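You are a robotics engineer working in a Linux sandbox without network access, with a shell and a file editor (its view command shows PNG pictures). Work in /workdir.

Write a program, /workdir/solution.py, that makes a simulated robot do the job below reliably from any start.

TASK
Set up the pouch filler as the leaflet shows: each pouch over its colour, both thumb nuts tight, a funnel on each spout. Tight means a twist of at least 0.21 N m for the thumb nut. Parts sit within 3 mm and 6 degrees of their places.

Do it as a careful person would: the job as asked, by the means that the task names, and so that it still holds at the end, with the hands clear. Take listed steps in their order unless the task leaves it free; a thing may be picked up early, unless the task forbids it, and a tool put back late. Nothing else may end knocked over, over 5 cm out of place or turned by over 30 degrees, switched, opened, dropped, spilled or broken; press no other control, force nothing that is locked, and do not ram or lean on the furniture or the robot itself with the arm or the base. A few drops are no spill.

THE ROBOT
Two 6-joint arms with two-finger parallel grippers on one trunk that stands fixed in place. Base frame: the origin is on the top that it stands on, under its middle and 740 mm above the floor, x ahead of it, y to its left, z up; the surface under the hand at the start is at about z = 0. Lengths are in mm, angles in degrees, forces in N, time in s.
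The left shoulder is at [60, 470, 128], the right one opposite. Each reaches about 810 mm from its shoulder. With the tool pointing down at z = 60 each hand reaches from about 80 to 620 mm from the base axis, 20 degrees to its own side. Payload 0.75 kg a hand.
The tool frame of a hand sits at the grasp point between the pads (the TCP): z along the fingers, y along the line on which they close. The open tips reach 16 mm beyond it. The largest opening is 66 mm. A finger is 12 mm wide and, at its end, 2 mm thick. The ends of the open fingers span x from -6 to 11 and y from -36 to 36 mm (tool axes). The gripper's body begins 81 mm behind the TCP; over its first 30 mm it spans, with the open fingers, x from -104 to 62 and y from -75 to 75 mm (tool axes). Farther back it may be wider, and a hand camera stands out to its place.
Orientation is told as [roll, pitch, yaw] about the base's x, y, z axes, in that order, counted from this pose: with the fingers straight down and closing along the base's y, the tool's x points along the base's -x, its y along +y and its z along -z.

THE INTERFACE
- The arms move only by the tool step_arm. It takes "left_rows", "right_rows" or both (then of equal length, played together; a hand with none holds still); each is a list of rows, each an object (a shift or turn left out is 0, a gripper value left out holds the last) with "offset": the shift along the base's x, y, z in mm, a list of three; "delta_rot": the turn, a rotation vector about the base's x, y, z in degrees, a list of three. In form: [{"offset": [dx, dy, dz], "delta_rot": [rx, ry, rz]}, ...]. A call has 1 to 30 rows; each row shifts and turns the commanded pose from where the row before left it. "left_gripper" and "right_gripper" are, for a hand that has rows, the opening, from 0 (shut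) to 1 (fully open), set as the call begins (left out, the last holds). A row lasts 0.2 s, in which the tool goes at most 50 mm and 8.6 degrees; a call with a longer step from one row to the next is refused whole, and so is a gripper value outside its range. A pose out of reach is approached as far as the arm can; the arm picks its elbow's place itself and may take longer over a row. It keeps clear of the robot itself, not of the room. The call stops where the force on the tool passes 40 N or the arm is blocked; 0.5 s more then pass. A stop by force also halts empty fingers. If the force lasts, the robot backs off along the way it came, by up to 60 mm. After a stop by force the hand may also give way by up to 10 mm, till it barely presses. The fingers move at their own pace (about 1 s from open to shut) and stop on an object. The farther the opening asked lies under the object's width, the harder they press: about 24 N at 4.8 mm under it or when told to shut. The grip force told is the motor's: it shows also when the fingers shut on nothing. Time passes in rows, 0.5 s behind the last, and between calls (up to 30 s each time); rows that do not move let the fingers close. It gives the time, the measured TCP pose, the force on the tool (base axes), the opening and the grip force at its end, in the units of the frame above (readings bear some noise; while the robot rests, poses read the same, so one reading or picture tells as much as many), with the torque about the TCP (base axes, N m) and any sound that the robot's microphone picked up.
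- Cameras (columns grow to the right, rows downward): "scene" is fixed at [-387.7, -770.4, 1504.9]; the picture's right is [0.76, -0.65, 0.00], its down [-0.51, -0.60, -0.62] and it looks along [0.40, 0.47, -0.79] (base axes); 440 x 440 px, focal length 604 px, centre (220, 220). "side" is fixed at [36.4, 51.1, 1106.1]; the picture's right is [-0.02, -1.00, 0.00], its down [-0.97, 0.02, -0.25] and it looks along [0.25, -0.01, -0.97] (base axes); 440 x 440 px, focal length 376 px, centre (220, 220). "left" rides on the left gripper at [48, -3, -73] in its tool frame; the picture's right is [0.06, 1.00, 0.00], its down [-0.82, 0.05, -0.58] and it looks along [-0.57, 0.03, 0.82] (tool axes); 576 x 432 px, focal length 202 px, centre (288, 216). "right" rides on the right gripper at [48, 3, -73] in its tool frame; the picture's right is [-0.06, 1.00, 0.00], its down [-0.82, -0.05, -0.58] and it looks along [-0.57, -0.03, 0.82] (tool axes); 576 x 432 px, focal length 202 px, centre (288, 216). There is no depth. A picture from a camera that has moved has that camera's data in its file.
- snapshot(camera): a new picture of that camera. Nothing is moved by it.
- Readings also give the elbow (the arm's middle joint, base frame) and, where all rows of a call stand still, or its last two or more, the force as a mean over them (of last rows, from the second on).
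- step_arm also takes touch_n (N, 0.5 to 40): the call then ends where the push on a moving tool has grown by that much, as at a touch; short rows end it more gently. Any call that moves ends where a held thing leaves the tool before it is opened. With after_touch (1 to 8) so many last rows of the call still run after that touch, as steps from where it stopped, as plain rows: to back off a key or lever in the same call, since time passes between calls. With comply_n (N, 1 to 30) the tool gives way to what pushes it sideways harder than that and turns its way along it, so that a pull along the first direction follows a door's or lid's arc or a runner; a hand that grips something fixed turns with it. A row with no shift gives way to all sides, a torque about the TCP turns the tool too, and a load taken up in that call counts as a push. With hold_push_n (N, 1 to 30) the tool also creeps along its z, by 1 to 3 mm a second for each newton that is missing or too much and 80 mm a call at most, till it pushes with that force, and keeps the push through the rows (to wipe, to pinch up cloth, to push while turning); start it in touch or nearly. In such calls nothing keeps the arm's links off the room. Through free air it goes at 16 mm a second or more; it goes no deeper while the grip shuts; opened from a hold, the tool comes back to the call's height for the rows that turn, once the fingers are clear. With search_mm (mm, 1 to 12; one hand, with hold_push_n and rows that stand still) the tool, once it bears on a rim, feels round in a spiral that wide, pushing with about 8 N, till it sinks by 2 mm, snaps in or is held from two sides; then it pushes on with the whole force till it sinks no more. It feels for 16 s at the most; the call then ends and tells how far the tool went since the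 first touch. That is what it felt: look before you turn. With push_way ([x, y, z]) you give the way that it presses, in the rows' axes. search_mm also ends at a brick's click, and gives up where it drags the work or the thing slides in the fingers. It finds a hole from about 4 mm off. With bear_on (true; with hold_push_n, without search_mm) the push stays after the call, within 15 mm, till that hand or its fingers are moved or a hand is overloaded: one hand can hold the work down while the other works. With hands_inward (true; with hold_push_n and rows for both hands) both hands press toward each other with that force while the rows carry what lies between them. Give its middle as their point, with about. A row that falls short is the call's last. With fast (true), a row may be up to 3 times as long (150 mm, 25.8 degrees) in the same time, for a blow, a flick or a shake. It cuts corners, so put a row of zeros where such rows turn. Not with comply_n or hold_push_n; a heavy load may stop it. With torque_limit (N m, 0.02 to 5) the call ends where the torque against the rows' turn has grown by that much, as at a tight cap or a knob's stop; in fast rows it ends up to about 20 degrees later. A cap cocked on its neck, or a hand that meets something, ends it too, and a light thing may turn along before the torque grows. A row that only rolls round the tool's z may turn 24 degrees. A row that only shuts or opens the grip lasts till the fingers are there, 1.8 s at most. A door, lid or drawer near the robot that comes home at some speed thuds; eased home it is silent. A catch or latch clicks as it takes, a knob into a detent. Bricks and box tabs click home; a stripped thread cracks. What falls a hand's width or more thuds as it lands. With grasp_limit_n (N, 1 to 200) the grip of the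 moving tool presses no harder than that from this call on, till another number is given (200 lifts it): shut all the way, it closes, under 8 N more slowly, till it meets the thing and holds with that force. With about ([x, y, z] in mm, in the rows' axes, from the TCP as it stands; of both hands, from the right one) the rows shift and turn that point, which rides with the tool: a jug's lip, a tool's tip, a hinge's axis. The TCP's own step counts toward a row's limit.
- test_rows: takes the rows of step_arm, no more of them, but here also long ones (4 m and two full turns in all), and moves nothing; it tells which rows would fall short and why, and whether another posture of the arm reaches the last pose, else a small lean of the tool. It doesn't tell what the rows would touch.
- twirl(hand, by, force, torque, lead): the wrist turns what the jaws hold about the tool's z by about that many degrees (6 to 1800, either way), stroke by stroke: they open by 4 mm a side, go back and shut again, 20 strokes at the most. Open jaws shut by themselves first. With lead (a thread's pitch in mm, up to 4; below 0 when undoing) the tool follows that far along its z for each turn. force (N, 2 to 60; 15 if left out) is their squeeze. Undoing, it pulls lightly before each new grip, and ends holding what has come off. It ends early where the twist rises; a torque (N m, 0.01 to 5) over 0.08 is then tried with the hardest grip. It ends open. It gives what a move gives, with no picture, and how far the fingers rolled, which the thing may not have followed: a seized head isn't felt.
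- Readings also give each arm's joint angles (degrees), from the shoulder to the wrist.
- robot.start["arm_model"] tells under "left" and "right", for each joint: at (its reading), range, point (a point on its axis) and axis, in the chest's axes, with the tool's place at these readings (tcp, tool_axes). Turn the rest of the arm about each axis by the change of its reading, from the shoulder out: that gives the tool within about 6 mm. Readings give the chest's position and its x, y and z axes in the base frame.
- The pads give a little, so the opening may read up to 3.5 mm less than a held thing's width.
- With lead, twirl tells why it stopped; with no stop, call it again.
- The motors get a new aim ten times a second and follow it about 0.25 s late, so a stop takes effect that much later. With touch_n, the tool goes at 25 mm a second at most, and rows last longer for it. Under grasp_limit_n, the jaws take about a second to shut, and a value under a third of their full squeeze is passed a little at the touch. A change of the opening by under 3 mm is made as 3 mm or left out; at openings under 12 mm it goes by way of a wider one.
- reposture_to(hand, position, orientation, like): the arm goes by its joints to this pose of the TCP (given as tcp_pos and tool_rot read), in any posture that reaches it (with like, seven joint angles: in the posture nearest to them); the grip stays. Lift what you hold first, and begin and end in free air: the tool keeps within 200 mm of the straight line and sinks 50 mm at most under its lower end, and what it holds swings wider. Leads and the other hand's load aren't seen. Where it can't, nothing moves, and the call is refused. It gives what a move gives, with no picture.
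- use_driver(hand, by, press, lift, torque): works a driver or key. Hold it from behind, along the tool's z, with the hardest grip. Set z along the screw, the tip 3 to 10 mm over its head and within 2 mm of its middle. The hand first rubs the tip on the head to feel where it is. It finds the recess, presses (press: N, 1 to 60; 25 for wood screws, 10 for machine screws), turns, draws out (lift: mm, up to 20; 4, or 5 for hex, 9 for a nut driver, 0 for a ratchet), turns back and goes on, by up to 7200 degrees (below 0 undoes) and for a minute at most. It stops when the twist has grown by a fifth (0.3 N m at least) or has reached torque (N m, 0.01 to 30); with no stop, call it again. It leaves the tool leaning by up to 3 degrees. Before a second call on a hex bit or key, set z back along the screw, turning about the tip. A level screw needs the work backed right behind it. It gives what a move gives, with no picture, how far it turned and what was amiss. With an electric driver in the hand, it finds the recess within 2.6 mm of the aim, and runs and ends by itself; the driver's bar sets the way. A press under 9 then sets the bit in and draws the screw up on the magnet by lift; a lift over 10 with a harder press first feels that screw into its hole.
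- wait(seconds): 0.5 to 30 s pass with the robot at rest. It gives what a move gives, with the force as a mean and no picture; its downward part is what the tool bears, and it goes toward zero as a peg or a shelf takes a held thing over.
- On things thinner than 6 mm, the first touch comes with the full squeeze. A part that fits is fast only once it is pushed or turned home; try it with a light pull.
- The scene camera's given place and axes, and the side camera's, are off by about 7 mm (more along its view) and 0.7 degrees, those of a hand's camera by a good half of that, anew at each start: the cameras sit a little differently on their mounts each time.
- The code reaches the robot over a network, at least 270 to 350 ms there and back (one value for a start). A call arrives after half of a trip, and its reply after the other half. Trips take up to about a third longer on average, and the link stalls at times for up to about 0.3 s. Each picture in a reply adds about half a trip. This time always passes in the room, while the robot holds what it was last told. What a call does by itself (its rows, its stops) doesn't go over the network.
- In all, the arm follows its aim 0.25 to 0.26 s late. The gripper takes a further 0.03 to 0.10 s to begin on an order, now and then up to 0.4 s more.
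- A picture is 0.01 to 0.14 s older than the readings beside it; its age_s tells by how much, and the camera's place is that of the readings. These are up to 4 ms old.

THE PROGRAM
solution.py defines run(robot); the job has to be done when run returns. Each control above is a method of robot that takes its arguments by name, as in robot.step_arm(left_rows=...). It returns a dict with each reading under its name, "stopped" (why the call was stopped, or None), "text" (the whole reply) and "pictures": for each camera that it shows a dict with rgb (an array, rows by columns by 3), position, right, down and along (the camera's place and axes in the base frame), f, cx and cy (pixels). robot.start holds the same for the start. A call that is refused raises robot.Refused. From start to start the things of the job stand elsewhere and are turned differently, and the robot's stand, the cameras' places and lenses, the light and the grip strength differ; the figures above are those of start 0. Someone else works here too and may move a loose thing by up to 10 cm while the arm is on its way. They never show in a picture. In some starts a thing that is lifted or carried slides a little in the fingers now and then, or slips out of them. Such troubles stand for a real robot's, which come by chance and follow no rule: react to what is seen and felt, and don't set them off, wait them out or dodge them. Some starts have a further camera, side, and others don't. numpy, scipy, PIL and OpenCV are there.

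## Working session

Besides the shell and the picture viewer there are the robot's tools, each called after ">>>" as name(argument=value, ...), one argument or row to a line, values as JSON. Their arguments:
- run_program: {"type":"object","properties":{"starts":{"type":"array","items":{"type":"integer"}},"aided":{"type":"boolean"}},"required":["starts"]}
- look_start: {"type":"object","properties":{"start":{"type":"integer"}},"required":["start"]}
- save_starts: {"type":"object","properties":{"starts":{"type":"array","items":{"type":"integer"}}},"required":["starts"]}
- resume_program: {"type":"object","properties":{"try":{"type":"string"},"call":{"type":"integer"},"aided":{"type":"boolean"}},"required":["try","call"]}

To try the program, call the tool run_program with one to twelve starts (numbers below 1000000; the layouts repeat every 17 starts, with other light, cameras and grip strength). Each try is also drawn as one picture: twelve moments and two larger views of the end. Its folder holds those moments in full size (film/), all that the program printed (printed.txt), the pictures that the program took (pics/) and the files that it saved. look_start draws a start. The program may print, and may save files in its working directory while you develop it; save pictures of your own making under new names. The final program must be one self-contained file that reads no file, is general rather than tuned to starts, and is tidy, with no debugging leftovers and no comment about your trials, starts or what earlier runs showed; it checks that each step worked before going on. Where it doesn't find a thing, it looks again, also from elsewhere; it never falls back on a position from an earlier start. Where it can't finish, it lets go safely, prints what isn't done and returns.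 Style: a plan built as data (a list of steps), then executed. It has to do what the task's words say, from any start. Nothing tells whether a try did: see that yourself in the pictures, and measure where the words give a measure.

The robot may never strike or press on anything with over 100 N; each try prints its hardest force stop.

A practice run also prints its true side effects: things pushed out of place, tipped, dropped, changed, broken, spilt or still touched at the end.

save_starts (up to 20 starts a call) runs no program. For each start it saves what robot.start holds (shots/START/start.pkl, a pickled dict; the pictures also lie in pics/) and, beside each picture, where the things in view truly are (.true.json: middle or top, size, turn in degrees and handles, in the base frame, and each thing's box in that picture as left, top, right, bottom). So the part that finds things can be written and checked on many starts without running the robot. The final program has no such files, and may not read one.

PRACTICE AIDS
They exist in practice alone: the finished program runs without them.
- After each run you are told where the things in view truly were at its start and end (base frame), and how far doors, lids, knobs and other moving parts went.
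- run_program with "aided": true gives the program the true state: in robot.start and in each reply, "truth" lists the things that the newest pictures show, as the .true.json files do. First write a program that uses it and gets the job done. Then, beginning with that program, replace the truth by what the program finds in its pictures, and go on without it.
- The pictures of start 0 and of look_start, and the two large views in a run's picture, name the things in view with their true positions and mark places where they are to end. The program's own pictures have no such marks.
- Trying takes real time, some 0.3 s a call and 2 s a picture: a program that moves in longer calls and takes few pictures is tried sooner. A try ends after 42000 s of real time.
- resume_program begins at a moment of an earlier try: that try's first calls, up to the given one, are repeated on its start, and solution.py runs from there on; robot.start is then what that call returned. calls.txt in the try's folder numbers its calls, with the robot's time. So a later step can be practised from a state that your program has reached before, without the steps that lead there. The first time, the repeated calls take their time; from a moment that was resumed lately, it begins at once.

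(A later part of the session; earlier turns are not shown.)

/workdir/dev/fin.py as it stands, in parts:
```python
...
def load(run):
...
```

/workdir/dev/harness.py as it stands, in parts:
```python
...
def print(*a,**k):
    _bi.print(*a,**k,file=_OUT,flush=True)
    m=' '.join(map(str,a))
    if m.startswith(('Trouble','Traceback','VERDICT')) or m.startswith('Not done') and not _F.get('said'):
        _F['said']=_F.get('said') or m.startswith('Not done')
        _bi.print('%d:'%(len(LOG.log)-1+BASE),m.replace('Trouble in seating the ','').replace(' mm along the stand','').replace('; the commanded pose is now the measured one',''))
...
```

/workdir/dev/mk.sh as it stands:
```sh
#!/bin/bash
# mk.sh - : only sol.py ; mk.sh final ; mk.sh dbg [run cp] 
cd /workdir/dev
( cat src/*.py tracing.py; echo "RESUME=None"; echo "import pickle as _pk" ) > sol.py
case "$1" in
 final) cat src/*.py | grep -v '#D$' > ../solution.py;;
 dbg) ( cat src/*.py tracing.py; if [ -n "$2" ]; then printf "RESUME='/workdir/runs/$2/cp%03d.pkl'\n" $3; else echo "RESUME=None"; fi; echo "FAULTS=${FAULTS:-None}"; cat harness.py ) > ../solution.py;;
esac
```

```bash
cd /workdir/dev; cat ../runs/042_start240/out.txt | cut -c1-220 | head -150; ./mk.sh dbg 039_start241 378; grep -n "^RESUME\|^FAULTS" ../solution.py
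```

```text
cp 454 RELAY bridge right 0.3 [ 206. -181.] [  88. -244.] lean 12>15 tilt 3>0
 460 approach  bridge s0.97/98 e[-1.5  1.6  1. ] y-0.4 t3.1/3 slip [ 0.4  1.9  0.8 -0.3 -0.3  0.1]
 462 approach  bridge s0.94/98 e[-0.8  1.6  2. ] y-0.5 t2.9/3 slip [ 1.4  1.6  1.7  0.2  0.1 -0.1]
 464 approach  bridge s0.95/97 e[-1.2  0.5  1.1] y-0.4 t2.9/3 slip [1.2 0.8 0.7 0.1 0.  0.1]
  gripped 43.4 [ 0.4 -0.8 -0.3] 32.7
 472 pick  bridge s0.94/87 e[-2.1  1.7  1.4] y-0.5 t3.4/3 slip [ 0.4  1.8  0.4 -0.2 -0.2  0. ]
 476 put_down  bridge s0.93/87 e[-3.4  1.   0.7] y-0.3 t0.7/1 slip [0. 0. 0. 0. 0. 0.]
 486 put_down  bridge s0.97/97 e[-2.5  1.   0.1] y-0.2 t0.0/0 slip [ 0.1  0.3 -1.2 -0.1 -0.1 -0. ]
cp 487 RELAY nut right 2.3 [481. -26.] [216. -20.] lean 15>15 tilt 0>0
 491 approach  nut s0.97/27 e[-1.5 -0.9 -0.5] y0.0 t0.0/0 slip [ 0.2 -1.  -1.3  0.3 -0.  -0.1]
 494 approach  nut s0.97/29 e[-1.7 -0.3 -0.4] y0.0 t0.0/0 slip [ 0.2 -0.1 -1.   0.  -0.  -0.1]
 496 approach  nut s0.97/29 e[-1.6 -0.  -0.3] y0.0 t0.0/0 slip [ 0.5 -0.  -0.3  0.  -0.  -0.1]
  gripped 27.7 [ 0.5 -0.5  0.7] 33.2
   follow nut 0.00>0.93 [1.4 0.  1.6 0.4 0.1 0.4]
 505 pick  nut s0.94/16 e[-1.2 -1.9  1. ] y0.0 t0.5/1 slip [ 0.1 -1.7  0.4  0.  -0.1 -0.1]
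 509 put_down  nut s0.94/16 e[-1.5  1.5  0.3] y0.0 t0.4/0 slip [ 0.5  0.4 -1.  -0.1 -0.  -0.1]
 519 put_down  nut s0.97/29 e[-3.6  2.3  0.8] y0.0 t0.0/0 slip [-0.9  0.7 -0.5 -0.   0.1 -0.4]
cp 520 RELAY nut left 3.4 [106.  17.] [155.  74.] lean 35>35 tilt 0>0
 527 approach  nut s0.71/30 e[0.1 1.7 0.2] y0.0 t0.0/0 slip [-1.  -1.   0.3  0.1 -0.3  0.1]
 530 approach  nut s0.74/29 e[1.  2.  0.7] y0.0 t0.0/0 slip [ 0.  -0.6  1.1  0.2 -0.6 -0.1]
 533 approach  nut s0.69/31 e[1.4 3.4 0.7] y0.0 t0.0/0 slip [ 0.5  0.8  1.   0.3 -0.4 -0.1]
  gripped 27.7 [-0.3 -1.4  0.6] 33.9
   follow nut 0.52>0.77 [ 1.9  0.   0.2 -0.1  0.9  0.5]
 541 pick  nut s0.77/21 e[-0.4  0.6  0.1] y0.0 t1.0/0 slip [-0.8 -1.7  0.2  0.2 -0.4  0.1]
   follow nut 0.77>0.86 kept
 544 put_down  nut s0.77/21 e[ 1.1 -0.2 -0.5] y0.0 t0.1/0 slip [-0.  -0.  -0.  -0.   0.1  0. ]
 554 put_down  nut s0.77/29 e[ 1.2 -0.6 -0.5] y0.0 t0.0/0 slip [-0.2 -0.2  0.  -0.   0.  -0. ]
cp 555 STEP rack left 1.2 [279. 308.] [366. -11.] lean 10>10 tilt 0>0
 559 approach  rack s0.89/56 e[ 1.9 -0.9 -1. ] y-0.6 t0.1/0 slip [-1.4 -0.5  0.1 -0.  -0.2 -0.1]
 562 approach  rack s0.97/32 e[ 1.8 -0.3 -1. ] y-0.7 t0.1/0 slip [-1.5 -0.1  0.2 -0.  -0.  -0.1]
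 565 approach  rack s0.96/23 e[ 1.7 -0.4 -1. ] y-0.8 t0.1/0 slip [-1.3 -0.   0.2 -0.1 -0.  -0.1]
  gripped 16.5 [-0.3 -0.1 -0.6] 33.1
   follow rack 0.00>0.87 kept
 573 pick  rack s0.00/7 e[ 4.5  0.  -1.9] y-0.9 t0.3/0 slip [0. 0. 0. 0. 0. 0.]
   follow rack 0.00>0.14 kept
 583 seat  stand s0.93/13 e[ 0.   0.  -1.3] y-0.9 t0.1/0 rack s0.00/7 e[-2.5  0.9 -0.7] y-0.1 t0.4/1 slip [ 0.2  0.  -0.   0.  -0.   0.1]
   follow rack 0.00>0.87 kept
 585 seat  stand s0.83/5 e[ 0.   0.  -1.3] y-0.9 t0.1/0 rack s0.00/7 e[-2.2 -0.  -1.1] y-1.0 t0.4/0 slip [-0.  -0.   0.  -0.   0.  -0.1]
    over [-1.  -1.1  9.5]    z4 [-0.2 -0.4  3.8]    press [-0.2 -0.4  3.8]    search [-2.1  0.5  0.7]  end [-2.1  0.5  0.7  0.7  1.2 -0.1]
 601 measure  stand s0.96/22 e[ 0.   0.  -1.3] y-0.9 t0.1/0 rack s0.97/29 e[-1.  -0.1 -0.7] y-0.9 t0.2/0 slip [ 0.4 -0.3 -0.1 -0.1 -0.   0.1]
  result [-0.9 -0.1 -0.4 -0.1 -0.   0. ]
cp 602 STEP kale left 0.3 [118. -87.] [363.  75.] lean 20>20 tilt 0>0
 605 approach  kale s0.72/81 e[-1.1  0.9 -0.4] y-0.8 t0.0/0 slip [-1.2 -1.6  1.3  0.3 -0.2  0.1]
 608 approach  kale s0.77/90 e[-0.8  0.7 -0.6] y-0.9 t0.0/0 slip [-0.9 -1.4  0.4  0.2 -0.2  0.1]
 611 approach  kale s0.79/93 e[-0.8  0.8 -0.5] y-0.9 t0.0/0 slip [-0.9 -1.1  0.7  0.2 -0.2  0.1]
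  gripped 10.6 [0.9 0.2 0.2] 9.7
 622 pick  kale s0.20/83 e[ 0.1  1.5 -0.2] y-1.0 t0.2/0 slip [-0.5 -1.3  0.9  0.2 -0.1  0.1]
 627 seat  stand s0.89/36 e[ 0.   0.  -1.3] y-0.9 t0.1/0 kale s0.11/72 e[ 0.5 -1.1 -2.9] y-1.1 t0.3/0 slip [-0.1 -2.8 -0.2  0.1  0.   0. ]
 629 seat  stand s0.75/38 e[ 0.   0.  -1.3] y-0.9 t0.1/0 kale s0.08/70 e[ 0.9  0.2 -2.3] y-0.6 t0.1/0 slip [-0.2 -1.3 -0.5  0.2  0.   0.4]
    over [-0.7  0.2 41. ]    z4 [0.2 0.7 4.8]  end [-0.4 -0.6  1.6  0.1  0.1 -0.3]
 645 measure  stand s0.67/50 e[ 0.   0.  -1.3] y-0.9 t0.1/0 kale s0.80/41 e[ 1.   0.7 -1.9] y0.0 t0.1/0 slip [ 0.3 -0.4  0.5  0.1  0.3  0.1]
  result [ 1.6  0.2 -0.3  0.   0.  -0.1]
cp 646 STEP kale right 0.3 [ 228. -333.] [364.  16.] lean 20>20 tilt 0>0
 650 approach  kale s0.84/81 e[-1.2  1.1 -0.3] y-0.4 t0.0/0 slip [ 0.9  0.3  0.4 -0.1  0.1 -0.1]
 652 approach  kale s0.91/90 e[-1.4  1.4 -0.4] y-0.2 t0.0/0 slip [ 0.7  0.5 -0.3 -0.2 -0.1 -0.2]
 655 approach  kale s0.93/93 e[-1.7  1.2 -0.4] y-0.2 t0.0/0 slip [ 0.6  0.4 -0.4 -0.1 -0.1 -0.2]
  gripped 11.1 [-0.  -0.4 -1.1] 8.6
 662 pick  kale s0.18/78 e[-1.2  1.2  0.1] y-0.5 t0.5/0 slip [ 0.3  0.3  0.  -0.  -0.1 -0.1]
 668 seat  stand s0.77/29 e[ 0.   0.  -1.3] y-0.9 t0.1/0 kale s0.10/75 e[ 0.3 -1.5 -1.3] y-0.7 t0.2/0 slip [ 1.1 -2.6 -0.6  0.1 -0.1 -0.1]
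 671 seat  rack s0.92/25 e[-0.  -0.  -0.4] y-0.9 t0.1/0 kale s0.10/68 e[ 0.3 -0.7 -0.9] y-1.0 t0.6/0 slip [ 1.  -1.9 -0.4  0.  -0.2 -0. ]
    over [ 1.2  0.4 39.9]    z4 [-0.7  0.3  3.7]  end [ 0.3 -0.6  1.1  0.2  0.2 -0.1]
 684 measure  stand s0.91/34 e[ 0.   0.  -1.3] y-0.9 t0.1/0 kale s0.92/30 e[-0.5 -0.3 -1.5] y-0.9 t0.1/0 slip [ 1.2 -1.   0.  -0.  -0.2  0.1]
  result [-0.9  0.2 -0.  -0.  -0.  -0. ]
cp 685 STEP carrot right 0.1 [ 447. -235.] [366. -38.] lean 10>10 tilt 0>0
 688 approach  carrot s0.82/70 e[-2.1 -1.9 -0.8] y-0.1 t0.0/0 slip [ 0.8 -1.2  0.5 -0.1 -0.2 -0. ]
 690 approach  carrot s0.79/80 e[-2.3 -1.8 -0.7] y-0.3 t0.0/0 slip [ 0.6 -1.5  0.7 -0.  -0.2 -0.1]
 692 approach  carrot s0.78/79 e[-2.4 -1.7 -0.6] y-0.4 t0.0/0 slip [ 0.9 -1.2  0.4 -0.1 -0.2 -0. ]
  gripped 11.1 [-1.  -0.6 -3.8] 8.0
 700 pick  carrot s0.12/66 e[-1.5 -2.3  0.6] y-0.5 t0.3/0 slip [ 0.8 -1.2  0.7 -0.1 -0.2  0. ]
 706 seat  stand s0.98/40 e[ 0.   0.  -1.3] y-0.9 t0.1/0 carrot s0.04/55 e[-0.5 -1.7 -0.5] y0.1 t0.2/0 slip [ 0.9 -1.1 -0.7  0.  -0.   0.1]
 709 seat  rack s0.97/32 e[-0.  -0.  -0.4] y-0.9 t0.1/0 carrot s0.04/55 e[ 0.1 -1.9  0.5] y-0.1 t0.2/0 slip [ 0.9 -1.6 -0.1 -0.  -0.1  0. ]
    over [ 0.1 -0.3 40. ]    z20 [-0.7  0.5 26.1]  end [-0.7  0.5 26.1  0.3 -0.   0.3]
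 718 seat  stand s0.98/40 e[ 0.   0.  -1.3] y-0.9 t0.1/0 carrot s0.04/55 e[-0.3 -1.2 -0.5] y-0.7 t0.4/0 slip [ 1.  -0.9 -0.7  0.  -0.1  0.1]
 721 seat  rack s0.97/32 e[-0.  -0.  -0.4] y-0.9 t0.1/0 carrot s0.05/55 e[-0.5 -1.7  1. ] y-3.0 t0.5/1 slip [ 0.8 -1.2 -0.5 -0.  -0.1  0.1]
    over [ 0.5  0.8 40.7]    z4 [-1.6 -0.6  2.4]  end [-0.5 -0.1  1.8 -0.1  0.1 -0. ]
 734 measure  rack s0.93/38 e[-0.  -0.  -0.4] y-0.9 t0.1/0 carrot s0.85/37 e[-1.1 -0.8 -1.2] y-0.3 t0.1/0 slip [ 0.9 -1.  -0.3 -0.  -0.2  0.1]
  result [-1.6 -1.3  0.3 -0.   0.   2.6]
cp 735 STEP carrot right 0.1 [364. -40.] [366. -38.] lean 10>10 tilt 0>0
 738 approach  carrot s0.83/33 e[-1.3 -0.8 -1.1] y-0.4 t0.1/0 slip [ 0.7 -1.1 -0.6 -0.  -0.2  0.1]
 741 approach  carrot s0.89/37 e[-1.  -0.7 -0.9] y-0.2 t0.1/0 slip [ 1.  -0.8 -0.3 -0.1 -0.2  0.1]
 744 approach  carrot s0.81/34 e[-1.6 -0.6 -0.8] y-1.5 t0.1/0 slip [ 1.  -0.8  0.2 -0.1 -0.2  0.1]
  gripped 10.5 [-0.9  0.3 -3.6] 11.3
 751 pick  carrot s0.05/57 e[-2.3 -1.2 -1.1] y-0.9 t0.3/1 slip [ 0.8 -0.5 -0.2 -0.1 -0.1  0.1]
 756 seat  stand s0.98/39 e[ 0.   0.  -1.3] y-0.9 t0.1/0 carrot s0.07/57 e[-1.3 -1.  -0.9] y-0.7 t0.6/1 slip [ 1.2 -0.9 -0.4  0.   0.1  0.1]
 759 seat  rack s0.97/31 e[-0.  -0.  -0.4] y-0.9 t0.1/0 carrot s0.05/57 e[-1.6 -1.3 -1. ] y-0.9 t0.2/1 slip [ 1.  -1.2 -0.2 -0.  -0.1  0. ]
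    over [ 0.8  0.5 39.9]    z4 [-1.6 -0.2  2.1]  end [ 0.4 -0.1  2.6  0.2  0.1  0.1]
 774 measure  rack s0.93/38 e[-0.  -0.  -0.4] y-0.9 t0.1/0 carrot s0.84/36 e[-0.7 -0.8 -1.3] y-1.4 t0.1/0 slip [ 1.1 -1.   0.1 -0.1 -0.2  0.1]
  result [ 1.7 -1.3  0.2  0.   0.   1.5]
cp 775 STEP carrot right 0.1 [ 406. -329.] [367. -95.] lean 10>10 tilt 0>0
 779 approach  carrot s0.81/71 e[-2.3 -0.1 -0.6] y-0.0 t0.0/0 slip [ 0.  -0.  -0.1  0.  -0.1 -0. ]
 782 approach  carrot s0.83/79 e[-2.4 -0.  -0.6] y0.1 t0.0/0 slip [ 0.  -0.  -0.3  0.1 -0.2 -0. ]
 785 approach  carrot s0.82/78 e[-2.3  0.3 -0.5] y0.0 t0.0/0 slip [-0.  -0.  -0.3  0.1 -0.2  0. ]
  missed 6.9 [0.4 0.7 3.2]
 800 approach  carrot s0.81/71 e[-2.8 -0.4 -0.5] y-0.1 t0.0/0 slip [-0.3  0.1 -0.3 -0.1 -0.1 -0. ]
 802 approach  carrot s0.85/80 e[-2.5 -0.4 -0.5] y-0.3 t0.0/0 slip [-0.  -0.   0.1 -0.1 -0.1  0. ]
 805 approach  carrot s0.81/79 e[-2.6 -0.1 -0.5] y-0.1 t0.0/0 slip [ 0.  -0.  -0.2  0.2 -0.1 -0. ]
  gripped 11.1 [-0.9 -1.  -0.5] 8.9
 812 pick  carrot s0.13/66 e[-2.6 -0.5  0. ] y-0.3 t0.1/1 slip [0. 0. 0. 0. 0. 0.]
 818 seat  stand s0.92/42 e[ 0.   0.  -1.3] y-0.9 t0.1/0 carrot s0.07/53 e[1.  0.1 1.5] y-2.7 t0.4/0 slip [ 2.5 -0.6 -0.3  0.1  0.4  0.1]
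 820 seat  stand s0.97/30 e[ 0.   0.  -1.3] y-0.9 t0.1/0 carrot s0.06/54 e[-0.5 -1.   1.9] y-3.1 t0.3/0 slip [ 1.9 -1.  -0.1  0.   0.2  0.1]
    over [ 0.2  0.5 39.7]    z4 [-0.3 -1.   4.4]  end [-0.1 -0.7  2.3  0.  -0.1  0.3]
 833 measure  stand s0.90/42 e[ 0.   0.  -1.3] y-0.9 t0.1/0 carrot s0.80/32 e[-1.2  0.2 -1.3] y-0.5 t0.1/0 slip [ 1.4 -0.5 -0.6  0.   0.1  0.1]
  result [-1.8 -0.3  0.1 -0.   0.   2.4]
cp 834 STEP bridge right 0.4 [  89. -246.] [365. -10.] lean 10>10 tilt 0>0
 838 approach  bridge s0.97/103 e[-3.1  2.9  0.1] y-0.3 t0.0/0 slip [ 0.   0.2 -1.2 -0.   0.  -0.2]
 841 approach  bridge s0.97/102 e[-3.4  2.6  0.1] y-0.3 t0.0/0 slip [-0.1  0.  -1.4 -0.   0.  -0.1]
 843 approach  bridge s0.97/102 e[-3.3  2.6  0.1] y-0.3 t0.0/0 slip [-0.1 -0.1 -1.6  0.   0.  -0.1]
  gripped 43.4 [-0.2  1.2  0.8] 32.9
 853 pick  bridge s0.92/92 e[-4.2  2.7  0.3] y-0.5 t0.3/0 slip [-0.3 -0.  -1.1 -0.   0.1 -0.1]
 861 seat  stand s0.96/21 e[ 0.   0.  -1.3] y-0.9 t0.1/0 bridge s0.93/92 e[ 0.1 -1.   1.3] y-0.7 t0.6/1 slip [ 0.9 -0.3  0.9 -0.3 -0.2  0.1]
 863 seat  stand s0.96/21 e[ 0.   0.  -1.3] y-0.9 t0.1/0 bridge s0.92/92 e[ 0.2 -0.5  1.8] y-0.8 t0.3/1 slip [ 0.9 -0.1  1.  -0.3 -0.3  0.1]
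    over [ 0.1  0.3 26.1]    z4 [ 0.5 -0.2  2.9]    press [ 0.3 -0.6  1.5]  end [ 0.3 -0.6  1.5  0.7 -0.4 -0.1]
 876 measure  stand s0.88/54 e[ 0.   0.  -1.3] y-0.9 t0.1/0 bridge s0.97/99 e[-0.2 -0.3 -0.5] y-0.9 t0.2/0 slip [ 1.2 -0.8 -0.3 -0.   0.   0. ]
  result [-0.2 -0.4 -0.3 -0.1 -0.2  0. ]
cp 877 STEP nut left 2.0 [155.  72.] [362. 139.] lean 0>0 tilt 0>0
 881 approach  nut s0.84/26 e[-1.3  0.1 -0.2] y0.0 t0.0/0 slip [-1.9 -2.1 -1.1 -0.1  0.  -0.1]
 884 approach  nut s0.81/27 e[-1.2 -0.4  0. ] y0.0 t0.0/0 slip [-1.7 -2.5 -0.4  0.1  0.1 -0.1]
 887 approach  nut s0.77/28 e[-1.1 -0.1  0.2] y0.0 t0.0/0 slip [-1.7 -2.2 -0.3  0.1  0.1 -0.1]
  gripped 27.6 [ 0.9  0.2 -0.9] 32.7
 894 pick  nut s0.94/16 e[-1.6  1.4  0.7] y0.0 t0.4/0 slip [-2.7 -0.7 -0.2 -0.   0.1 -0.1]
 899 seat  bridge s0.97/42 e[ 0.   0.1 -0.2] y-0.9 t0.1/0 nut s0.82/16 e[ 1.9  1.  -0.5] y0.0 t0.5/0 slip [-0.4  0.6 -0.7 -0.2  0.1  0.1]
 902 seat  bridge s0.90/46 e[ 0.   0.1 -0.2] y-0.9 t0.1/0 nut s0.88/16 e[1.  1.2 0.1] y0.0 t0.3/0 slip [-0.5  0.4 -0.6 -0.1  0.   0.1]
    over [-0.2  0.1 10. ]    z4 [-0.3  0.4  3.1]    press [-0.8  0.8  0.7] wiggle 0.9  end [-0.6  0.5  1.7  0.4  0.3  0.3]
 916 measure  bridge s0.91/79 e[ 0.   0.1 -0.2] y0.1 t0.1/0 nut s0.89/27 e[1.2 1.4 0.5] y0.0 t0.4/0 slip [-0.6 -0.  -0.6  0.   0.1  0.1]
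  result [ 0.9  0.4  1.2 -0.1  0.3  0.2]
cp 917 TIGHTEN left
 920 approach  nut s0.88/26 e[ 1.2  1.5 -0. ] y0.0 t0.1/0 slip [-0.1  0.4 -0.7 -0.1  0.1  0. ]
 923 approach  nut s0.90/27 e[1.2 1.6 0.3] y0.0 t0.1/0 slip [-0.5  0.4 -0.7 -0.   0.1  0.1]
 926 approach  nut s0.97/28 e[1.  1.6 0.2] y0.0 t0.1/0 slip [-0.7  0.3 -0.8 -0.1  0.   0.1]
 h1.0 h0.5 h0.1 h0.7 h-0.1 h-0.1 h-0.0 h0.5 h0.6  twists [0.   0.23 0.3  0.31] idle 0.03 0.0
  strokes 8
 992 measure  bridge s0.98/39 e[ 0.   0.1 -0.2] y0.1 t0.1/0 nut s0.86/27 e[ 0.7 -0.4  0.8] y0.0 t0.5/0 slip [ 1.4 -0.   0.7 -0.   0.4 -0. ]
  result [ 0.5 -0.4  1.6  0.2  0.4 14. ]
cp 993 STEP nut right 2.0 [215. -17.] [ 368. -161.] lean 0>0 tilt 0>0
 998 approach  nut s0.89/26 e[-1.   0.6  0.9] y0.0 t0.0/0 slip [ 0.5  0.1 -0.6  0.1 -0.1 -0. ]
 1000 approach  nut s0.83/27 e[-1.4  0.5  0.9] y0.0 t0.0/0 slip [ 0.   0.  -0.4  0.  -0.   0. ]
 1003 approach  nut s0.85/28 e[-1.5  0.5  0.9] y0.0 t0.0/0 slip [ 0.  -0.  -0.5  0.   0.  -0. ]
  gripped 27.6 [ 0.9 -0.2  0.2] 33.0
 1010 pick  nut s0.94/16 e[-0.3  0.1  1.6] y0.0 t0.1/0 slip [ 0.7 -0.  -0.2  0.   0.  -0. ]
 1015 seat  stand s0.87/51 e[ 0.   0.  -1.3] y0.1 t0.1/0 nut s0.82/16 e[-0.6  0.4  1. ] y0.0 t0.2/0 slip [ 0.  -0.  -0.2  0.1  0.1 -0. ]
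 1017 seat  stand s0.81/51 e[ 0.   0.  -1.3] y0.1 t0.1/0 nut s0.88/16 e[-1.2  1.   1.8] y0.0 t0.4/1 slip [ 0.2 -0.3 -0.1  0.1  0.  -0. ]
    over [ 0.1 -0.4  9. ]    z4 [0.6 0.7 2.2]    press [0.4 0.4 1.8] wiggle 0.4  end [ 0.6  0.5  2.   1.2 -0.9  0.1]
 1030 measure  stand s0.87/54 e[ 0.   0.  -1.3] y0.1 t0.1/0 nut s0.93/27 e[-1.3  0.5  1.5] y0.0 t0.3/0 slip [ 0.1 -0.3  0.   0.2  0.   0. ]
  result [ 0.7  0.4  1.9  0.   0.3 -0.1]
cp 1031 TIGHTEN right
 1034 approach  nut s0.80/26 e[-0.9  0.3  0.4] y0.0 t0.1/0 slip [ 0.1 -0.2 -0.2  0.2  0.1 -0.1]
 1036 approach  nut s0.93/27 e[-1.   0.5  1.1] y0.0 t0.1/0 slip [ 0.4 -0.3  0.1  0.2  0.1  0. ]
 1038 approach  nut s0.93/28 e[-1.2  0.6  1.5] y0.0 t0.1/0 slip [ 0.2 -0.1  0.2  0.2  0.1  0.1]
 h1.6 h0.5 h1.5 h0.9 h1.7 h1.4 h0.8 h1.3 h0.8  twists [0.   0.25 0.34 0.39] idle 0.01 0.09999999999999787
  strokes 8
2119:RESUME='/workdir/runs/039_start241/cp378.pkl'
2120:FAULTS=None
```

>>> resume_program(
  try="039_start241",
  call=378,
  aided=true,
)

```text
start 241: the program ran to its end; ended at 2143 s after 722 calls; force stops 1, the hardest at 45 N; side effects: none; picture: runs/043_start241/film.png
truly, at the start (base frame, mm): filling stand middle [353.0, -15.0, 71.0], turned -90.0 degrees; pouch rack middle [232.0, 346.0, 20.0], turned 60.0 degrees; blue bridge middle [242.0, -5.0, 5.0], turned -90.0 degrees; empty kale pouch middle [149.0, -266.0, 60.0], turned -13.0 degrees; small funnel middle [380.0, 434.0, 28.0], turned 95.0 degrees; empty kale pouch middle [452.0, -287.0, 60.0], turned 97.0 degrees; small funnel middle [524.0, 395.0, 28.0], turned -95.0 degrees; empty carrot pouch middle [297.0, -310.0, 60.0], turned -97.0 degrees; small funnel middle [388.0, 220.0, 33.0], turned -92.0 degrees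; empty carrot pouch middle [464.0, -94.0, 60.0], turned -93.0 degrees; small funnel middle [474.0, 122.0, 28.0], turned -65.0 degrees; thumb nut middle [499.0, 50.0, 10.0], turned 49.0 degrees; thumb nut middle [141.0, -85.0, 10.0], turned 157.0 degrees; funnel holder middle [431.0, 260.0, 7.0], turned -92.0 degrees; leaflet middle [650.0, -2.0, 133.0], turned -90.0 degrees; pusher middle [398.0, -455.0, 39.0], turned -90.0 degrees
truly, at the end (base frame, mm): filling stand middle [352.0, -15.0, 71.0], turned -90.0 degrees; pouch rack middle [353.0, -15.0, 28.0], turned -90.0 degrees; blue bridge middle [353.0, -15.0, 124.0], turned 90.0 degrees; empty kale pouch middle [353.0, 14.0, 72.0], turned 180.0 degrees; small funnel middle [353.0, -44.0, 148.0], turned 40.0 degrees; empty kale pouch middle [354.0, 70.0, 72.0], turned -178.0 degrees; small funnel middle [353.0, -101.0, 148.0], turned 104.0 degrees; empty carrot pouch middle [353.0, -43.0, 72.0], turned 179.0 degrees; small funnel middle [354.0, 70.0, 148.0], turned -129.0 degrees; empty carrot pouch middle [354.0, -100.0, 72.0], turned 0.0 degrees; small funnel middle [354.0, 13.0, 148.0], turned -32.0 degrees; thumb nut middle [352.0, -165.0, 139.0], turned -103.0 degrees; thumb nut middle [354.0, 135.0, 139.0], turned 21.0 degrees; auger middle [288.0, -460.0, 49.0], turned -90.0 degrees; pusher middle [398.0, -455.0, 39.0], turned -90.0 degrees; beaker middle [488.0, -465.0, 50.0], turned -90.0 degrees
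395: kale at +28: stopped in row 12 (right hand): the force on the tool passed its limit at 45 N (the readings are from after the stop)
1100: VERDICT r1.0 b1.0 p1.1 f1.1 p2.1y2 f1.1 p1.1 f2.1 p2.1 f2.1 n0.0 n2.0 cpu 45
```

```bash
cd /workdir/dev; cat ../runs/042_start240/out.txt | cut -c1-220 | tail -n +151; python3 - <<'E'
import pickle
L=pickle.load(open('/workdir/runs/042_start240/log.pkl','rb'))
last=None
for i,(n,k,r) in enumerate(L):
    if isinstance(r,dict) and r.get('truth'):
        for t in r['truth']:
            if 'carrot' in t['name'] and abs(t['centre'][0]-371)<8 and abs(t['centre'][1]+93)<8:
                c=(tuple(t['centre']),t['yaw'],t['tilt'])
                if c!=last: print(i+454,c); last=c
E
```

```text
 1104 measure  stand s0.99/70 e[ 0.   0.  -1.3] y0.1 t0.1/0 nut s0.87/27 e[ 0.1 -0.4  0.2] y0.0 t0.6/0 slip [1.2 0.6 0.2 0.  0.2 0. ]
  result [ 1.  -0.5  0.7  0.1  0.6 11.5]
cp 1105 STEP funnel right 0.7 [164. 188.] [ 366. -100.] lean 30>30 tilt 0>0
 1109 approach  funnel s0.98/57 e[ 1.7  2.6 -1.4] y0.0 t0.0/0 slip [ 1.8  0.5 -1.6  0.1  0.1 -0.1]
 1112 approach  funnel s0.98/60 e[ 1.   2.8 -1.4] y0.0 t0.0/0 slip [ 1.2  0.6 -2.2  0.3  0.  -0.3]
 1115 approach  funnel s0.92/62 e[ 0.2  1.3 -1.3] y0.0 t0.0/0 slip [ 0.3 -0.7 -1.9  0.3 -0.1 -0.1]
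  gripped 51.2 [-0.1 -0.4 -1. ] 33.3
 1124 pick  funnel s0.83/56 e[ 1.6  3.6 -1.4] y0.0 t0.5/0 slip [ 1.5  1.3 -2.2 -0.2  0.1 -0.3]
   follow funnel 0.75>0.96 [-0.2 -0.1  0.2  0.1  2.1 -0.8]
 1129 seat  stand s0.78/42 e[ 0.   0.  -1.3] y0.1 t0.1/0 funnel s0.97/31 e[-0.7 -1.6  1.6] y0.0 t1.6/1 slip [ 0.4 -0.8  1.   0.  -0.3  0.2]
 1131 seat  stand s0.97/29 e[ 0.   0.  -1.3] y0.1 t0.1/0 funnel s0.93/27 e[-1.5 -1.   1.7] y0.0 t0.2/2 slip [ 0.6 -0.7  0.9 -0.1 -0.4  0.2]
    over [-0.3  0.7 15. ]    z4 [0.3 1.6 9.7] peck [ 3.7  1.7 10.3] peck [-0.8  2.2 10. ] peck [ 3.1 -0.6 10.1] peck [ 0.   4.2 10.2] peck [-1.  -1.8  5.4]    press [ 0.  -0.7  0.6]  end [ 0.  -0.7  0.6  0.7  0.2 -0.6]
 1175 measure  bridge s0.87/30 e[ 0.   0.1 -0.2] y0.1 t0.1/0 funnel s0.96/22 e[-0.9 -0.5  0. ] y0.0 t0.5/0 slip [ 0.2 -0.6  0.6 -0.2 -0.5  0.2]
  result [-0.4  0.   0.5  0.2 -0.5 -0.1]
cp 1176 STEP funnel left 0.7 [416. 420.] [365. -37.] lean 30>30 tilt 0>0
 1180 approach  funnel s0.98/57 e[ 1.6  0.6 -1.7] y0.0 t0.0/0 slip [-0.5  0.1 -0.7  0.1 -0.2  0.1]
   follow funnel 0.05>0.05 kept
 1182 approach  funnel s0.05/61 e[-76.  -32.3   5.4] y0.0 t0.0/72 slip [-0.4 -0.1 -0.6  0.   0.  -0. ]
Trouble in seating the funnel at -28 mm along the stand: the funnel is no longer where it was seen
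scene sta[365 -11] hol[458 287] fun[375 193]T70 fun[489 149] fun[505 460]T72 gauge [-4.2 -4.4]
cp 1251 STEP funnel left 0.7 [489. 152.] [365. -37.] lean 30>30 tilt 0>0
 1256 approach  funnel s0.93/53 e[ 0.6 -2.  -1.3] y0.0 t0.0/0 slip [-0.3 -1.3 -0.5  0.   0.3 -0. ]
 1259 approach  funnel s0.96/53 e[ 0.2 -2.6 -1.4] y0.0 t0.0/0 slip [-0.7 -1.7 -0.4 -0.   0.2  0. ]
 1262 approach  funnel s0.94/52 e[ 0.8 -2.3 -1.6] y0.0 t0.0/0 slip [-0.4 -1.5 -0.5 -0.   0.3 -0.1]
  gripped 51.0 [ 1.  -1.  -0.5] 32.2
 1272 pick  funnel s0.94/31 e[ 1.4 -0.7 -2.3] y0.0 t0.2/0 slip [-0.  -1.  -0.5 -0.   0.3 -0.1]
   follow funnel 0.74>0.81 kept
 1276 seat  bridge s0.94/33 e[ 0.   0.1 -0.2] y-0.0 t0.1/0 funnel s0.75/39 e[ 0.1 -0.1 -0.9] y0.0 t0.3/0 slip [ 0.5 -1.4 -0.1  0.   0.1 -0.2]
 1278 seat  bridge s0.97/31 e[ 0.   0.1 -0.2] y-0.0 t0.1/0 funnel s0.85/37 e[ 0.3 -0.2 -0.9] y0.0 t0.7/1 slip [ 0.4 -1.3  0.3 -0.1  0.1 -0.2]
    over [-0.   0.5 17.2]    z4 [-0.3 -0.6  2.5]    press [-0.7 -1.2  0. ]  end [-0.7 -1.2  0.   0.   0.1  0.3]
 1291 measure  carrot s0.65/29 e[ 0.2 -0.8 -1.3] y-0.5 t0.1/0 funnel s0.96/23 e[ 0.2 -1.4 -1. ] y0.0 t1.4/0 slip [ 0.8 -1.8  0.4  0.2  0.2  0. ]
  result [ 0.3 -0.3 -0.4  1.3  0.6  0. ]
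cp 1292 STEP funnel left 1.6 [480. 449.] [364.  22.] lean 32>40 tilt 72>0
 1297 approach  funnel s0.92/51 e[ 3.6 -0.6 -0.7] y0.0 t71.2/72 slip [-0.6  0.1  0.2  0.   0.   0. ]
 1300 approach  funnel s0.97/59 e[ 3.  -0.9 -0.9] y0.0 t71.1/72 slip [-1.   0.1 -0.6  0.1  0.   0. ]
 1303 approach  funnel s0.95/62 e[ 3.1 -1.1 -1.1] y0.0 t71.3/72 slip [-1.1  0.1 -0.6  0.1  0.  -0. ]
  gripped 51.2 [0.3 0.  1. ] 32.7
 1311 pick  funnel s0.82/60 e[ 4.5 -1.2 -0.1] y0.0 t71.4/72 slip [-0.6  0.   0.3  0.   0.   0. ]
   follow funnel 0.77>0.90 [ 0.6  0.2  0.7 -1.   0.5 -0.8]
 1317 seat  bridge s0.94/30 e[ 0.   0.1 -0.2] y-0.0 t0.1/0 funnel s0.92/34 e[ 1.2  0.6 -1. ] y0.0 t1.4/1 slip [ 0.3 -0.9  0.2 -0.1  0.1 -0.1]
   follow funnel 0.66>0.76 kept
 1319 seat  bridge s0.97/30 e[ 0.   0.1 -0.2] y-0.0 t0.1/0 funnel s0.66/21 e[ 0.8  0.1 -0.1] y0.0 t0.2/1 slip [ 0.4 -1.   0.3 -0.1  0.1  0.1]
    over [ 1.2  0.9 13.9]    z4 [-0.6  0.2  4.6]    press [-0.3 -0.7  0.3]  end [-0.3 -0.7  0.3 -0.7  0.4  0.7]
 1334 measure  kale s0.85/24 e[-0.4 -0.3 -1.5] y-1.1 t0.1/0 funnel s0.93/25 e[ 0.1  0.  -1. ] y0.0 t0.9/0 slip [ 0.3 -1.1  0.4  0.1  0.1 -0. ]
  result [ 0.3 -0.1 -0.3  0.9  0.4 -0. ]
cp 1335 RELAY funnel left 4.3 [386. 209.] [337. 266.] lean 39>38 tilt 71>72
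 1339 approach  funnel s0.64/32 e[2.7 1.7 1. ] y0.0 t71.3/72 slip [-0.9  0.4  0.4 -0.   0.  -0.2]
 1342 approach  funnel s0.60/35 e[3.2 1.9 0.3] y0.0 t72.0/72 slip [-1.   0.2  0.1 -0.   0.  -0. ]
 1345 approach  funnel s0.57/34 e[ 2.6  1.3 -0. ] y0.0 t72.1/72 slip [-1.2  0.2 -0.1  0.   0.  -0.1]
  gripped 30.8 [-1.8 -0.9 -0.9] 33.2
   follow funnel 0.38>0.83 [ 0.1 -0.6  2.5  1.2  0.5 -1.1]
 1354 pick  funnel s0.85/12 e[0.9 1.1 0.7] y0.0 t72.9/72 slip [-1.   0.4  0.2 -0.2 -0.1  0.1]
   follow funnel 0.55>0.74 [-1.7  0.4 -2.4  0.9  1.2  4.3]
 1357 put_down  funnel s0.75/34 e[3.6 1.4 1.4] y0.0 t72.7/71 slip [-0.6  1.5  1.2  0.   0.1  0.1]
 1367 put_down  funnel s0.83/65 e[2.5 1.8 0.3] y0.0 t72.0/72 slip [-0.5  1.4  1.   0.   0.1  0.2]
cp 1368 STEP funnel left 1.6 [291. 250.] [363.  79.] lean 32>40 tilt 72>0
 1374 approach  funnel s0.96/51 e[ 2.2  0.6 -0.3] y0.0 t71.1/72 slip [-0.3  0.9 -0.4  0.1  0.1  0. ]
 1376 approach  funnel s0.97/58 e[ 2.1  0.6 -0.4] y0.0 t70.9/72 slip [-0.6  0.8 -0.3  0.1  0.   0. ]
 1379 approach  funnel s0.97/62 e[ 2.3  0.6 -0.7] y0.0 t71.0/72 slip [-0.5  0.8 -0.3  0.   0.   0. ]
  gripped 51.4 [ 1.3  0.  -0.3] 33.0
 1386 pick  funnel s0.92/61 e[ 2.8 -0.1 -0.3] y0.0 t71.1/72 slip [-0.4  1.  -0.4  0.   0.  -0. ]
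   follow funnel 0.78>0.90 kept
 1390 seat  stand s0.91/30 e[ 0.   0.  -1.3] y-0.0 t0.1/0 funnel s0.78/30 e[ 1.9  0.9 -1.9] y0.0 t0.5/1 slip [ 0.7 -0.6 -0.5 -0.2  0.1  0. ]
   follow funnel 0.72>0.75 kept
 1392 seat  bridge s0.97/29 e[ 0.   0.1 -0.2] y-0.0 t0.1/0 funnel s0.72/20 e[ 1.5 -0.2 -0.8] y0.0 t0.1/1 slip [ 0.4 -1.1  0.1  0.2  0.2 -0. ]
    over [-0.2  0.7 16.6]    z4 [-0.8 -0.6  4.7]    press [-0.5 -1.1 -0. ]  end [-0.5 -1.1 -0.  -0.4 -0.4  0.2]
 1404 measure  kale s0.71/25 e[ 2.2  0.6 -1.9] y-0.1 t0.1/0 funnel s0.96/26 e[ 0.7  0.3 -1.1] y0.0 t0.8/0 slip [ 0.4 -0.2  0.2  0.1  0.1 -0.1]
  result [-0.   0.1 -0.4  0.8  0.3 -0.1]
cp 1405    follow carrot 0.44>0.51 kept
  survey carrot [367. -41.  71.] 0.44/82
  survey carrot [364. -97.  71.] 0.57/108
cp 1442 VERDICT r0.0 b0.0 p0.7 f0.7 p0.7 f0.7 p0.7y5 f0.7 p1.6y2 f0.7 n0.4 n1.4 cpu 93
816 ((374.0, -92.0, 145.0), -176.0, 0)
817 ((371.0, -95.0, 144.0), -176.0, 0)
819 ((370.0, -91.0, 119.0), -176.0, 0)
821 ((370.0, -90.0, 111.0), -176.0, 0)
822 ((369.0, -92.0, 109.0), -176.0, 0)
823 ((370.0, -92.0, 105.0), -176.0, 0)
824 ((369.0, -91.0, 96.0), -176.0, 0)
825 ((370.0, -93.0, 90.0), -176.0, 0)
826 ((371.0, -92.0, 83.0), -176.0, 0)
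827 ((370.0, -93.0, 73.0), -176.0, 0)
828 ((370.0, -93.0, 72.0), -176.0, 0)
1135 ((370.0, -91.0, 72.0), -176.0, 2)
1137 ((370.0, -93.0, 72.0), -176.0, 0)
1138 ((370.0, -92.0, 72.0), -176.0, 1)
1139 ((371.0, -92.0, 72.0), -176.0, 0)
1142 ((372.0, -92.0, 72.0), -176.0, 1)
1143 ((373.0, -90.0, 72.0), -174.0, 2)
1144 ((373.0, -92.0, 72.0), -174.0, 1)
1145 ((372.0, -91.0, 72.0), -174.0, 2)
1147 ((372.0, -93.0, 72.0), -174.0, 0)
1149 ((372.0, -93.0, 71.0), -174.0, 0)
1150 ((372.0, -93.0, 70.0), -174.0, 0)
1152 ((372.0, -93.0, 71.0), -174.0, 0)
1153 ((372.0, -93.0, 72.0), -174.0, 0)
1156 ((372.0, -92.0, 72.0), -174.0, 0)
1161 ((372.0, -92.0, 71.0), -174.0, 0)
1162 ((372.0, -92.0, 70.0), -174.0, 0)
1163 ((372.0, -92.0, 71.0), -174.0, 0)
1164 ((372.0, -92.0, 72.0), -174.0, 0)
1168 ((371.0, -93.0, 72.0), -174.0, 0)
```

```bash
cd /workdir/dev; cat src/g_bench.py
```

```text
# ------------------------------------------------------- keeping track of the things

FLAT = np.array([20, 20, 0.05, 0.02, 0.02, 10])
IN_HAND = np.array([3, 0.7, 3, 1.5, 6, 8])
STANDING = np.array([6, 6, 0.6, 0.02, 0.02, 5])
LYING = np.array([6, 6, 1.5, 5, 5, 5])
UPSET = np.array([6, 6, 5, 7, 7, 7])
IN_SEAT = np.array([0.8, 0.8, 3, 3, 3, 0.5])
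ON_STUD = np.array([0.5, 0.5, 3, 1, 1, 12])
SOME = 0.42
LOCAL = np.array([2, 2, 2, 0.3, 0.3, 0.3])
KINDS = {"stand": (STAND, 1), "holder": (HOLDER, 1),
         **{name: (part.shape, part.count) for name, part in PARTS.items()}}


def doubt_of(thing):
    """How far a thing that has been seen may be off."""
    return STANDING if tilt_of(thing.pose) < 1 else LYING


def least_support(thing):
    """What the pictures have to bear out; a long thing keeps half its outline when it slides along."""
    return 0.63 if thing.shape.long else SOME


def alike(shape, pose):
    """The poses in which the shape looks, and works, as in this one."""
    return pose @ turns(shape.period if shape.period > 45 else 1)


def closest(poses, pose):
    return poses[(poses[:, :3, :3] * pose[:3, :3]).sum((1, 2)).argmax()]


def sits_at(thing, target, sideways, turned, high=4.0):
    """Whether the thing is this near the target and not above it; a nut may have gone on down."""
    miss = gap(closest(alike(thing.shape, target), thing.pose), thing.pose)
    height = carry(inv(target) @ thing.pose, thing.shape.feet)[:, Z].max()
    return norm(miss[:2]) < sideways and norm(miss[3:]) < turned and -10 < height < high


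class Bench:
    """Both arms, and where the things are. seated holds the poses of parts relative to the stand."""

    def __init__(self, robot):
        self.robot = robot
        self.arms = [Arm(robot, hand) for hand in ("left", "right")]
        self.scene, self.seated, self.lost, self.alarms = [], {}, [], []
        self.room = self.stand = self.busy = self.handled = None
        self.tours = 0

    @property
    def things(self):
        """The scene without the leaflets."""
        return [thing for thing in self.scene if thing.name in KINDS]

    @property
    def planner(self):
        return Planner(self.room, self.scene)

    def loose(self, name):
        return [thing for thing in self.scene if thing.name == name and thing not in self.seated]

    def travel(self, arm, joints, opening=None):
        """Takes the arm to these joint readings, around what stands in the way."""
        if self.busy not in (None, arm):
            self.park()
        self.busy = arm
        way = [joints]
        if self.room:
            hand = hand_balls(max(arm.opening, opening or 0), arm.held)
            way = self.planner.route(arm, arm.joints, joints, hand)
            if way is None:
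                raise NoWay("no free way was found for the %s arm" % arm.hand)
        for waypoint in way:
            if waypoint is way[-1] or abs(waypoint - arm.joints).max() > 1:
                arm.go(waypoint, 25 if arm.held else 40, opening=opening)

    def park(self):
        if self.busy:
            self.travel(self.busy, station(self.busy, PARK))
        self.busy = None

    def tour(self):
        """Pictures of the whole table from both hands; each tour takes them from other places."""
        views = []
        for arm in self.arms:
            pictures, arm.slip = [], np.zeros(6)
            for numbers in SURVEY:
                joints = station(arm, numbers + RANDOM.uniform(-1, 1, 6) * (25, 25, 0, 20, 0, 0))
                if not self.tours or leeway(joints).min() < 0:
                    joints = station(arm, numbers)
                with suppress(NoWay):
                    self.travel(arm, joints, 66)
                    pictures.append(arm.picture())
            if arm.tone is None:
                arm.tone = table_tone(pictures)
            views += [View(arm, picture, arm.opening) for picture in pictures]
        self.tours += 1
        return views

    def views_of(self, pose):
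        """Pictures of one place from all sides."""
        views = []
        for arm in self.arms[::-1]:
            for joints in self.planner.viewpoints(arm, *pose[:2, 3]):
                with suppress(NoWay):
                    self.travel(arm, joints, 66)
                    arm.slip = np.zeros(6)
                    views.append(self.look(arm))
        return views

    def first_survey(self):
        """Tours the table till everything that the job needs has been found; gives the pictures."""
        for arm in self.arms:
            arm.forget_aim()
            arm.go(station(arm, PARK), opening=66)
        views = []
        for _ in range(4):
            views += self.tour()
            if self.calibrate(views):
                self.interpret(views)
            else:
                views, self.scene, self.room = [], [], None
            if not any(self.lacking(name) for name in ("stand", *PARTS)):
                break
        self.note_stand()
        return views

    def calibrate(self, views):
        """Finds the arms' errors from where the bridge seems to lie in each picture; tells whether they fit."""
        for arm in self.arms:
            arm.error = np.zeros(15)
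        for view in views:
            view.locate(np.zeros(6))
        seeming = {view: pose for view in views for pose in guesses([view], BRIDGE, True, 1, 0.3)}
        if not seeming:
            return False
        poses = np.array(list(seeming.values()))
        apart = norm(poses[:, None, :2, 3] - poses[:, :2, 3], axis=-1)
        central = apart.sum(1).argmin()
        bridge = Thing("bridge", BRIDGE, poses[central])
        self.scene = [bridge]
        showing = [view for view, distance in zip(seeming, apart[central]) if distance < 260]
        for view in showing:
            correction = closest(alike(BRIDGE, bridge.pose), seeming[view]) @ inv(seeming[view])
            view.locate(gap(view.tool, correction @ view.tool))
        adjust(showing, self.scene, {bridge: FLAT}, (14, 14, 10), arms=self.arms)
        adjust(views, self.scene, {bridge: FLAT}, (14, 10, 6, 4), arms=self.arms)
        return all(support([view for view in views if view.arm is arm], self.scene, bridge)[0] > 0.7
                   and norm(arm.error[6:9]) < 14 for arm in self.arms)

    def interpret(self, views):
        """Finds the room and the things in the first pictures, and refines the arms' errors by them."""
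        self.room = Room(views)
        self.scene += self.room.leaflets
        for names, reaches in (("stand", "rack", "holder"), (5, 3, 2)), (PARTS, (3, 2, 2)):
            for name in names:
                self.complete(views, name)
            spreads = {thing: FLAT if thing.shape.long else spread_of(thing) for thing in self.things}
            adjust(views, self.scene, spreads, reaches, arms=self.arms)
        self.room.note_clutter(views, self.scene)

    def lacking(self, name):
        return KINDS[name][1] - sum(thing.name == name for thing in self.scene)

    def likely_poses(self, views, name, most, least=0.4, where=True):
        """Where on the table a further thing of this kind may be."""
        shape = KINDS[name][0]
        taken = footprint([thing for thing in self.scene if thing.shape.colour == shape.colour], 0)
        return guesses(views, shape, self.room.within(15) & ~taken & where, most, least)

    def complete(self, views, name, poses=()):
        """Looks for the things of this kind that the scene lacks, on the table and near the poses."""
        count = self.lacking(name)
        if count:
            poses = [*self.likely_poses(views, name, count + 3), *poses]
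            self.scene += find(views, self.scene, name, KINDS[name][0], count, poses)

    def survey_again(self):
        """Looks the whole table over, to learn what has moved; the part last handled is sought afresh."""
        views = self.tour()
        if self.handled in self.scene and self.handled not in self.seated:
            self.forget(self.handled)
        if self.stand in self.scene and refit(views, self.scene, self.stand, FLAT)[0] < 0.6:
            self.forget(self.stand)
        self.complete(views, "stand", [self.stand.pose])
        self.note_stand()
        self.review(views)
        self.complete(views, "holder")
        for name in filter(self.lacking, PARTS):
            self.search(views, name)
        self.room.note_clutter(views, self.scene)
        trace_scene(self)  #D

    def search(self, views, name):
        """Looks from close by for lost parts: where they were last seen, then where their colour shows."""
        origins = [thing.pose for thing in self.lost if thing.name == name][::-1][:self.lacking(name)]
        for origin in origins + [None]:
            if self.lacking(name):
                if origin is None:
                    where = self.room.lasting > (-4 if self.tours % 3 else -np.inf)
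                    origin = self.likely_poses(views, name, 1, -1, where)[0]
                views = views + self.views_of(origin)
                self.complete(views, name, [origin, *tumbles(views, self.scene, PARTS[name].shape, origin)])

    def review(self, views):
        """Follows the things that have shifted, and forgets those that are gone."""
        for thing in [thing for thing in self.things if thing is not self.stand]:
            before = thing.pose
            if thing not in self.seated:
                refit(views, self.scene, thing, doubt_of(thing), tries=1)
            elif follow(views, self.scene, thing, UPSET, 0.5, 0.2):
                self.note_seated(thing)
                if not sits_at(thing, before, 3.5, 6):
                    del self.seated[thing]
            share, size = support(views, self.scene, thing)
            trace_survey(thing, share, size)  #D
            if share < (0.2 if thing in self.seated else least_support(thing)) and size > 10:
                self.forget(thing)

    def note_stand(self):
        """Lets the stand's x axis point to the robot's left, and the seated parts follow it."""
        if self.lacking("stand"):
            raise Trouble("the stand was not found")
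        self.stand, = self.loose("stand")
        if self.stand.pose[1, 0] < 0:
            self.stand.pose = self.stand.pose @ spin(Z, 180)
        for thing, pose in self.seated.items():
            thing.pose = self.stand.pose @ pose

    def note_seated(self, thing):
        self.seated[thing] = inv(self.stand.pose) @ thing.pose

    def forget(self, thing):
        self.lost.append(thing)
        self.scene.remove(thing)
        self.seated.pop(thing, None)

    def look(self, arm, thing=None, spread=None):
        """Takes a picture and fits the hand's pose to it, with its load or with the given thing."""
        view = View(arm, arm.picture(), arm.opening)
        view.spread = LOCAL
        view.locate(arm.slip)
        if arm.held:
            self.check_hold(view, arm.held)
        fixed = [other for other in self.things if other is not thing and not other.bearer]
        spreads, guess = {thing: spread} if thing else {}, thing and thing.pose
        adjust([view], self.scene, spreads, (6, 4, 2.5, 2), fixed)
        if thing and support([view], self.scene, thing)[0] < 0.7:
            thing.pose = guess
            refit([view], self.scene, thing, spread, tries=8)
            follow([view], self.scene, thing, UPSET, 0.5, 0.2)
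        arm.joints, arm.slip = view.joints, view.error
        trace(self, view, thing, arm.held)  #D
        return view

    def bears_out(self, view, things, least=SOME):
        """Whether the picture has nothing against these things' poses."""
        shares, sizes = np.transpose([support([view], self.scene, thing, 2.5) for thing in things])
        return shares @ sizes >= least * sizes.sum() - 2.5

    def miss(self, name, place):
        """Raises Trouble over a thing that isn't seen at its place, unless that twice proved a false alarm."""
        if sum(other == name and norm(spot - place) < 10 for other, spot in self.alarms) < 2:
            self.alarms.append((name, place))
            raise Trouble("the %s is no longer where it was seen" % name)

    def has_slid(self, view, thing):
        """Whether a long thing fits better farther along; its sides alone don't tell."""
        others = [other for other in self.scene if other is not thing]
        fits = {x: support([view], others, Thing(thing.name, thing.shape, thing.pose @ shift(x)), 2.5)
                for x in range(-111, 112, 3)}
        return any(share > 0.85 and share * size > np.prod(fits[0]) + 4.5 for share, size in fits.values())

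    def check_hold(self, view, thing):
        """Follows a thing that has slid in the fingers; a held pouch's outline is too vague for that."""
        if not view.arm.bears(thing.name):
            raise Trouble("the %s has left the fingers" % thing.name)
        if thing.name not in POUCHES:
            follow([view], self.scene, thing, IN_HAND, 0.8, 0.12)
```

```bash
cd /workdir/dev; ./mk.sh final; python3 lint.py; wc ../solution.py; awk 'length>120' ../solution.py | wc -l; awk '{ if (length>m) m=length } END {print m}' ../solution.py; grep -n "#D\|trace\|checkpoint\|RESUME\|open(\|pickle\|truth" ../solution.py; grep -n "print(" ../solution.py; grep -n "#" ../solution.py; cp ../solution.py ../solution_044_final.py; rm -rf ../src_044_backup; cp -r src ../src_044_backup
```

```text
2036 lines; 16 over 110; max 116
once ['run']
undefined set()
unused in advance {'plan'}
unused in advance {'plan'}
['def footprint(things, margin):', 'known = footprint(scene, 28)', 'taken = footprint([thing for thing in self.scene if thing.shape.colour == shape.colour], 0)', 'print("Trouble in %s: %s" % (step.words, trouble))', 'print("Trouble in clearing the hands:", trouble)', 'print("Not done: the whole job, since", trouble)', 'print("Not done:", step.words)']
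 2036 11679 97074 ../solution.py
0
116
733:def footprint(things, margin):
804:        known = footprint(scene, 28)
1467:        taken = footprint([thing for thing in self.scene if thing.shape.colour == shape.colour], 0)
2003:            print("Trouble in %s: %s" % (step.words, trouble))
2016:            print("Trouble in clearing the hands:", trouble)
2030:        print("Not done: the whole job, since", trouble)
2036:            print("Not done:", step.words)
21:# ---------------------------------------------------------------------------- poses
80:# ----------------------------------------------------------------------- kinematics
171:# --------------------------------------------------------------------------- shapes
343:# ------------------------------------------------------------------------- pictures
485:# ---------------------------------------------------------- fitting poses to pictures
600:# ------------------------------------------------------------------- finding things
814:# ------------------------------------------------------------- grasps and free ways
1112:# --------------------------------------------------------------------------- moving
1298:# ------------------------------------------------------- keeping track of the things
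1578:# --------------------------------------------------------------- picking and placing
1778:# ------------------------------------------------------------------------- the plan
```

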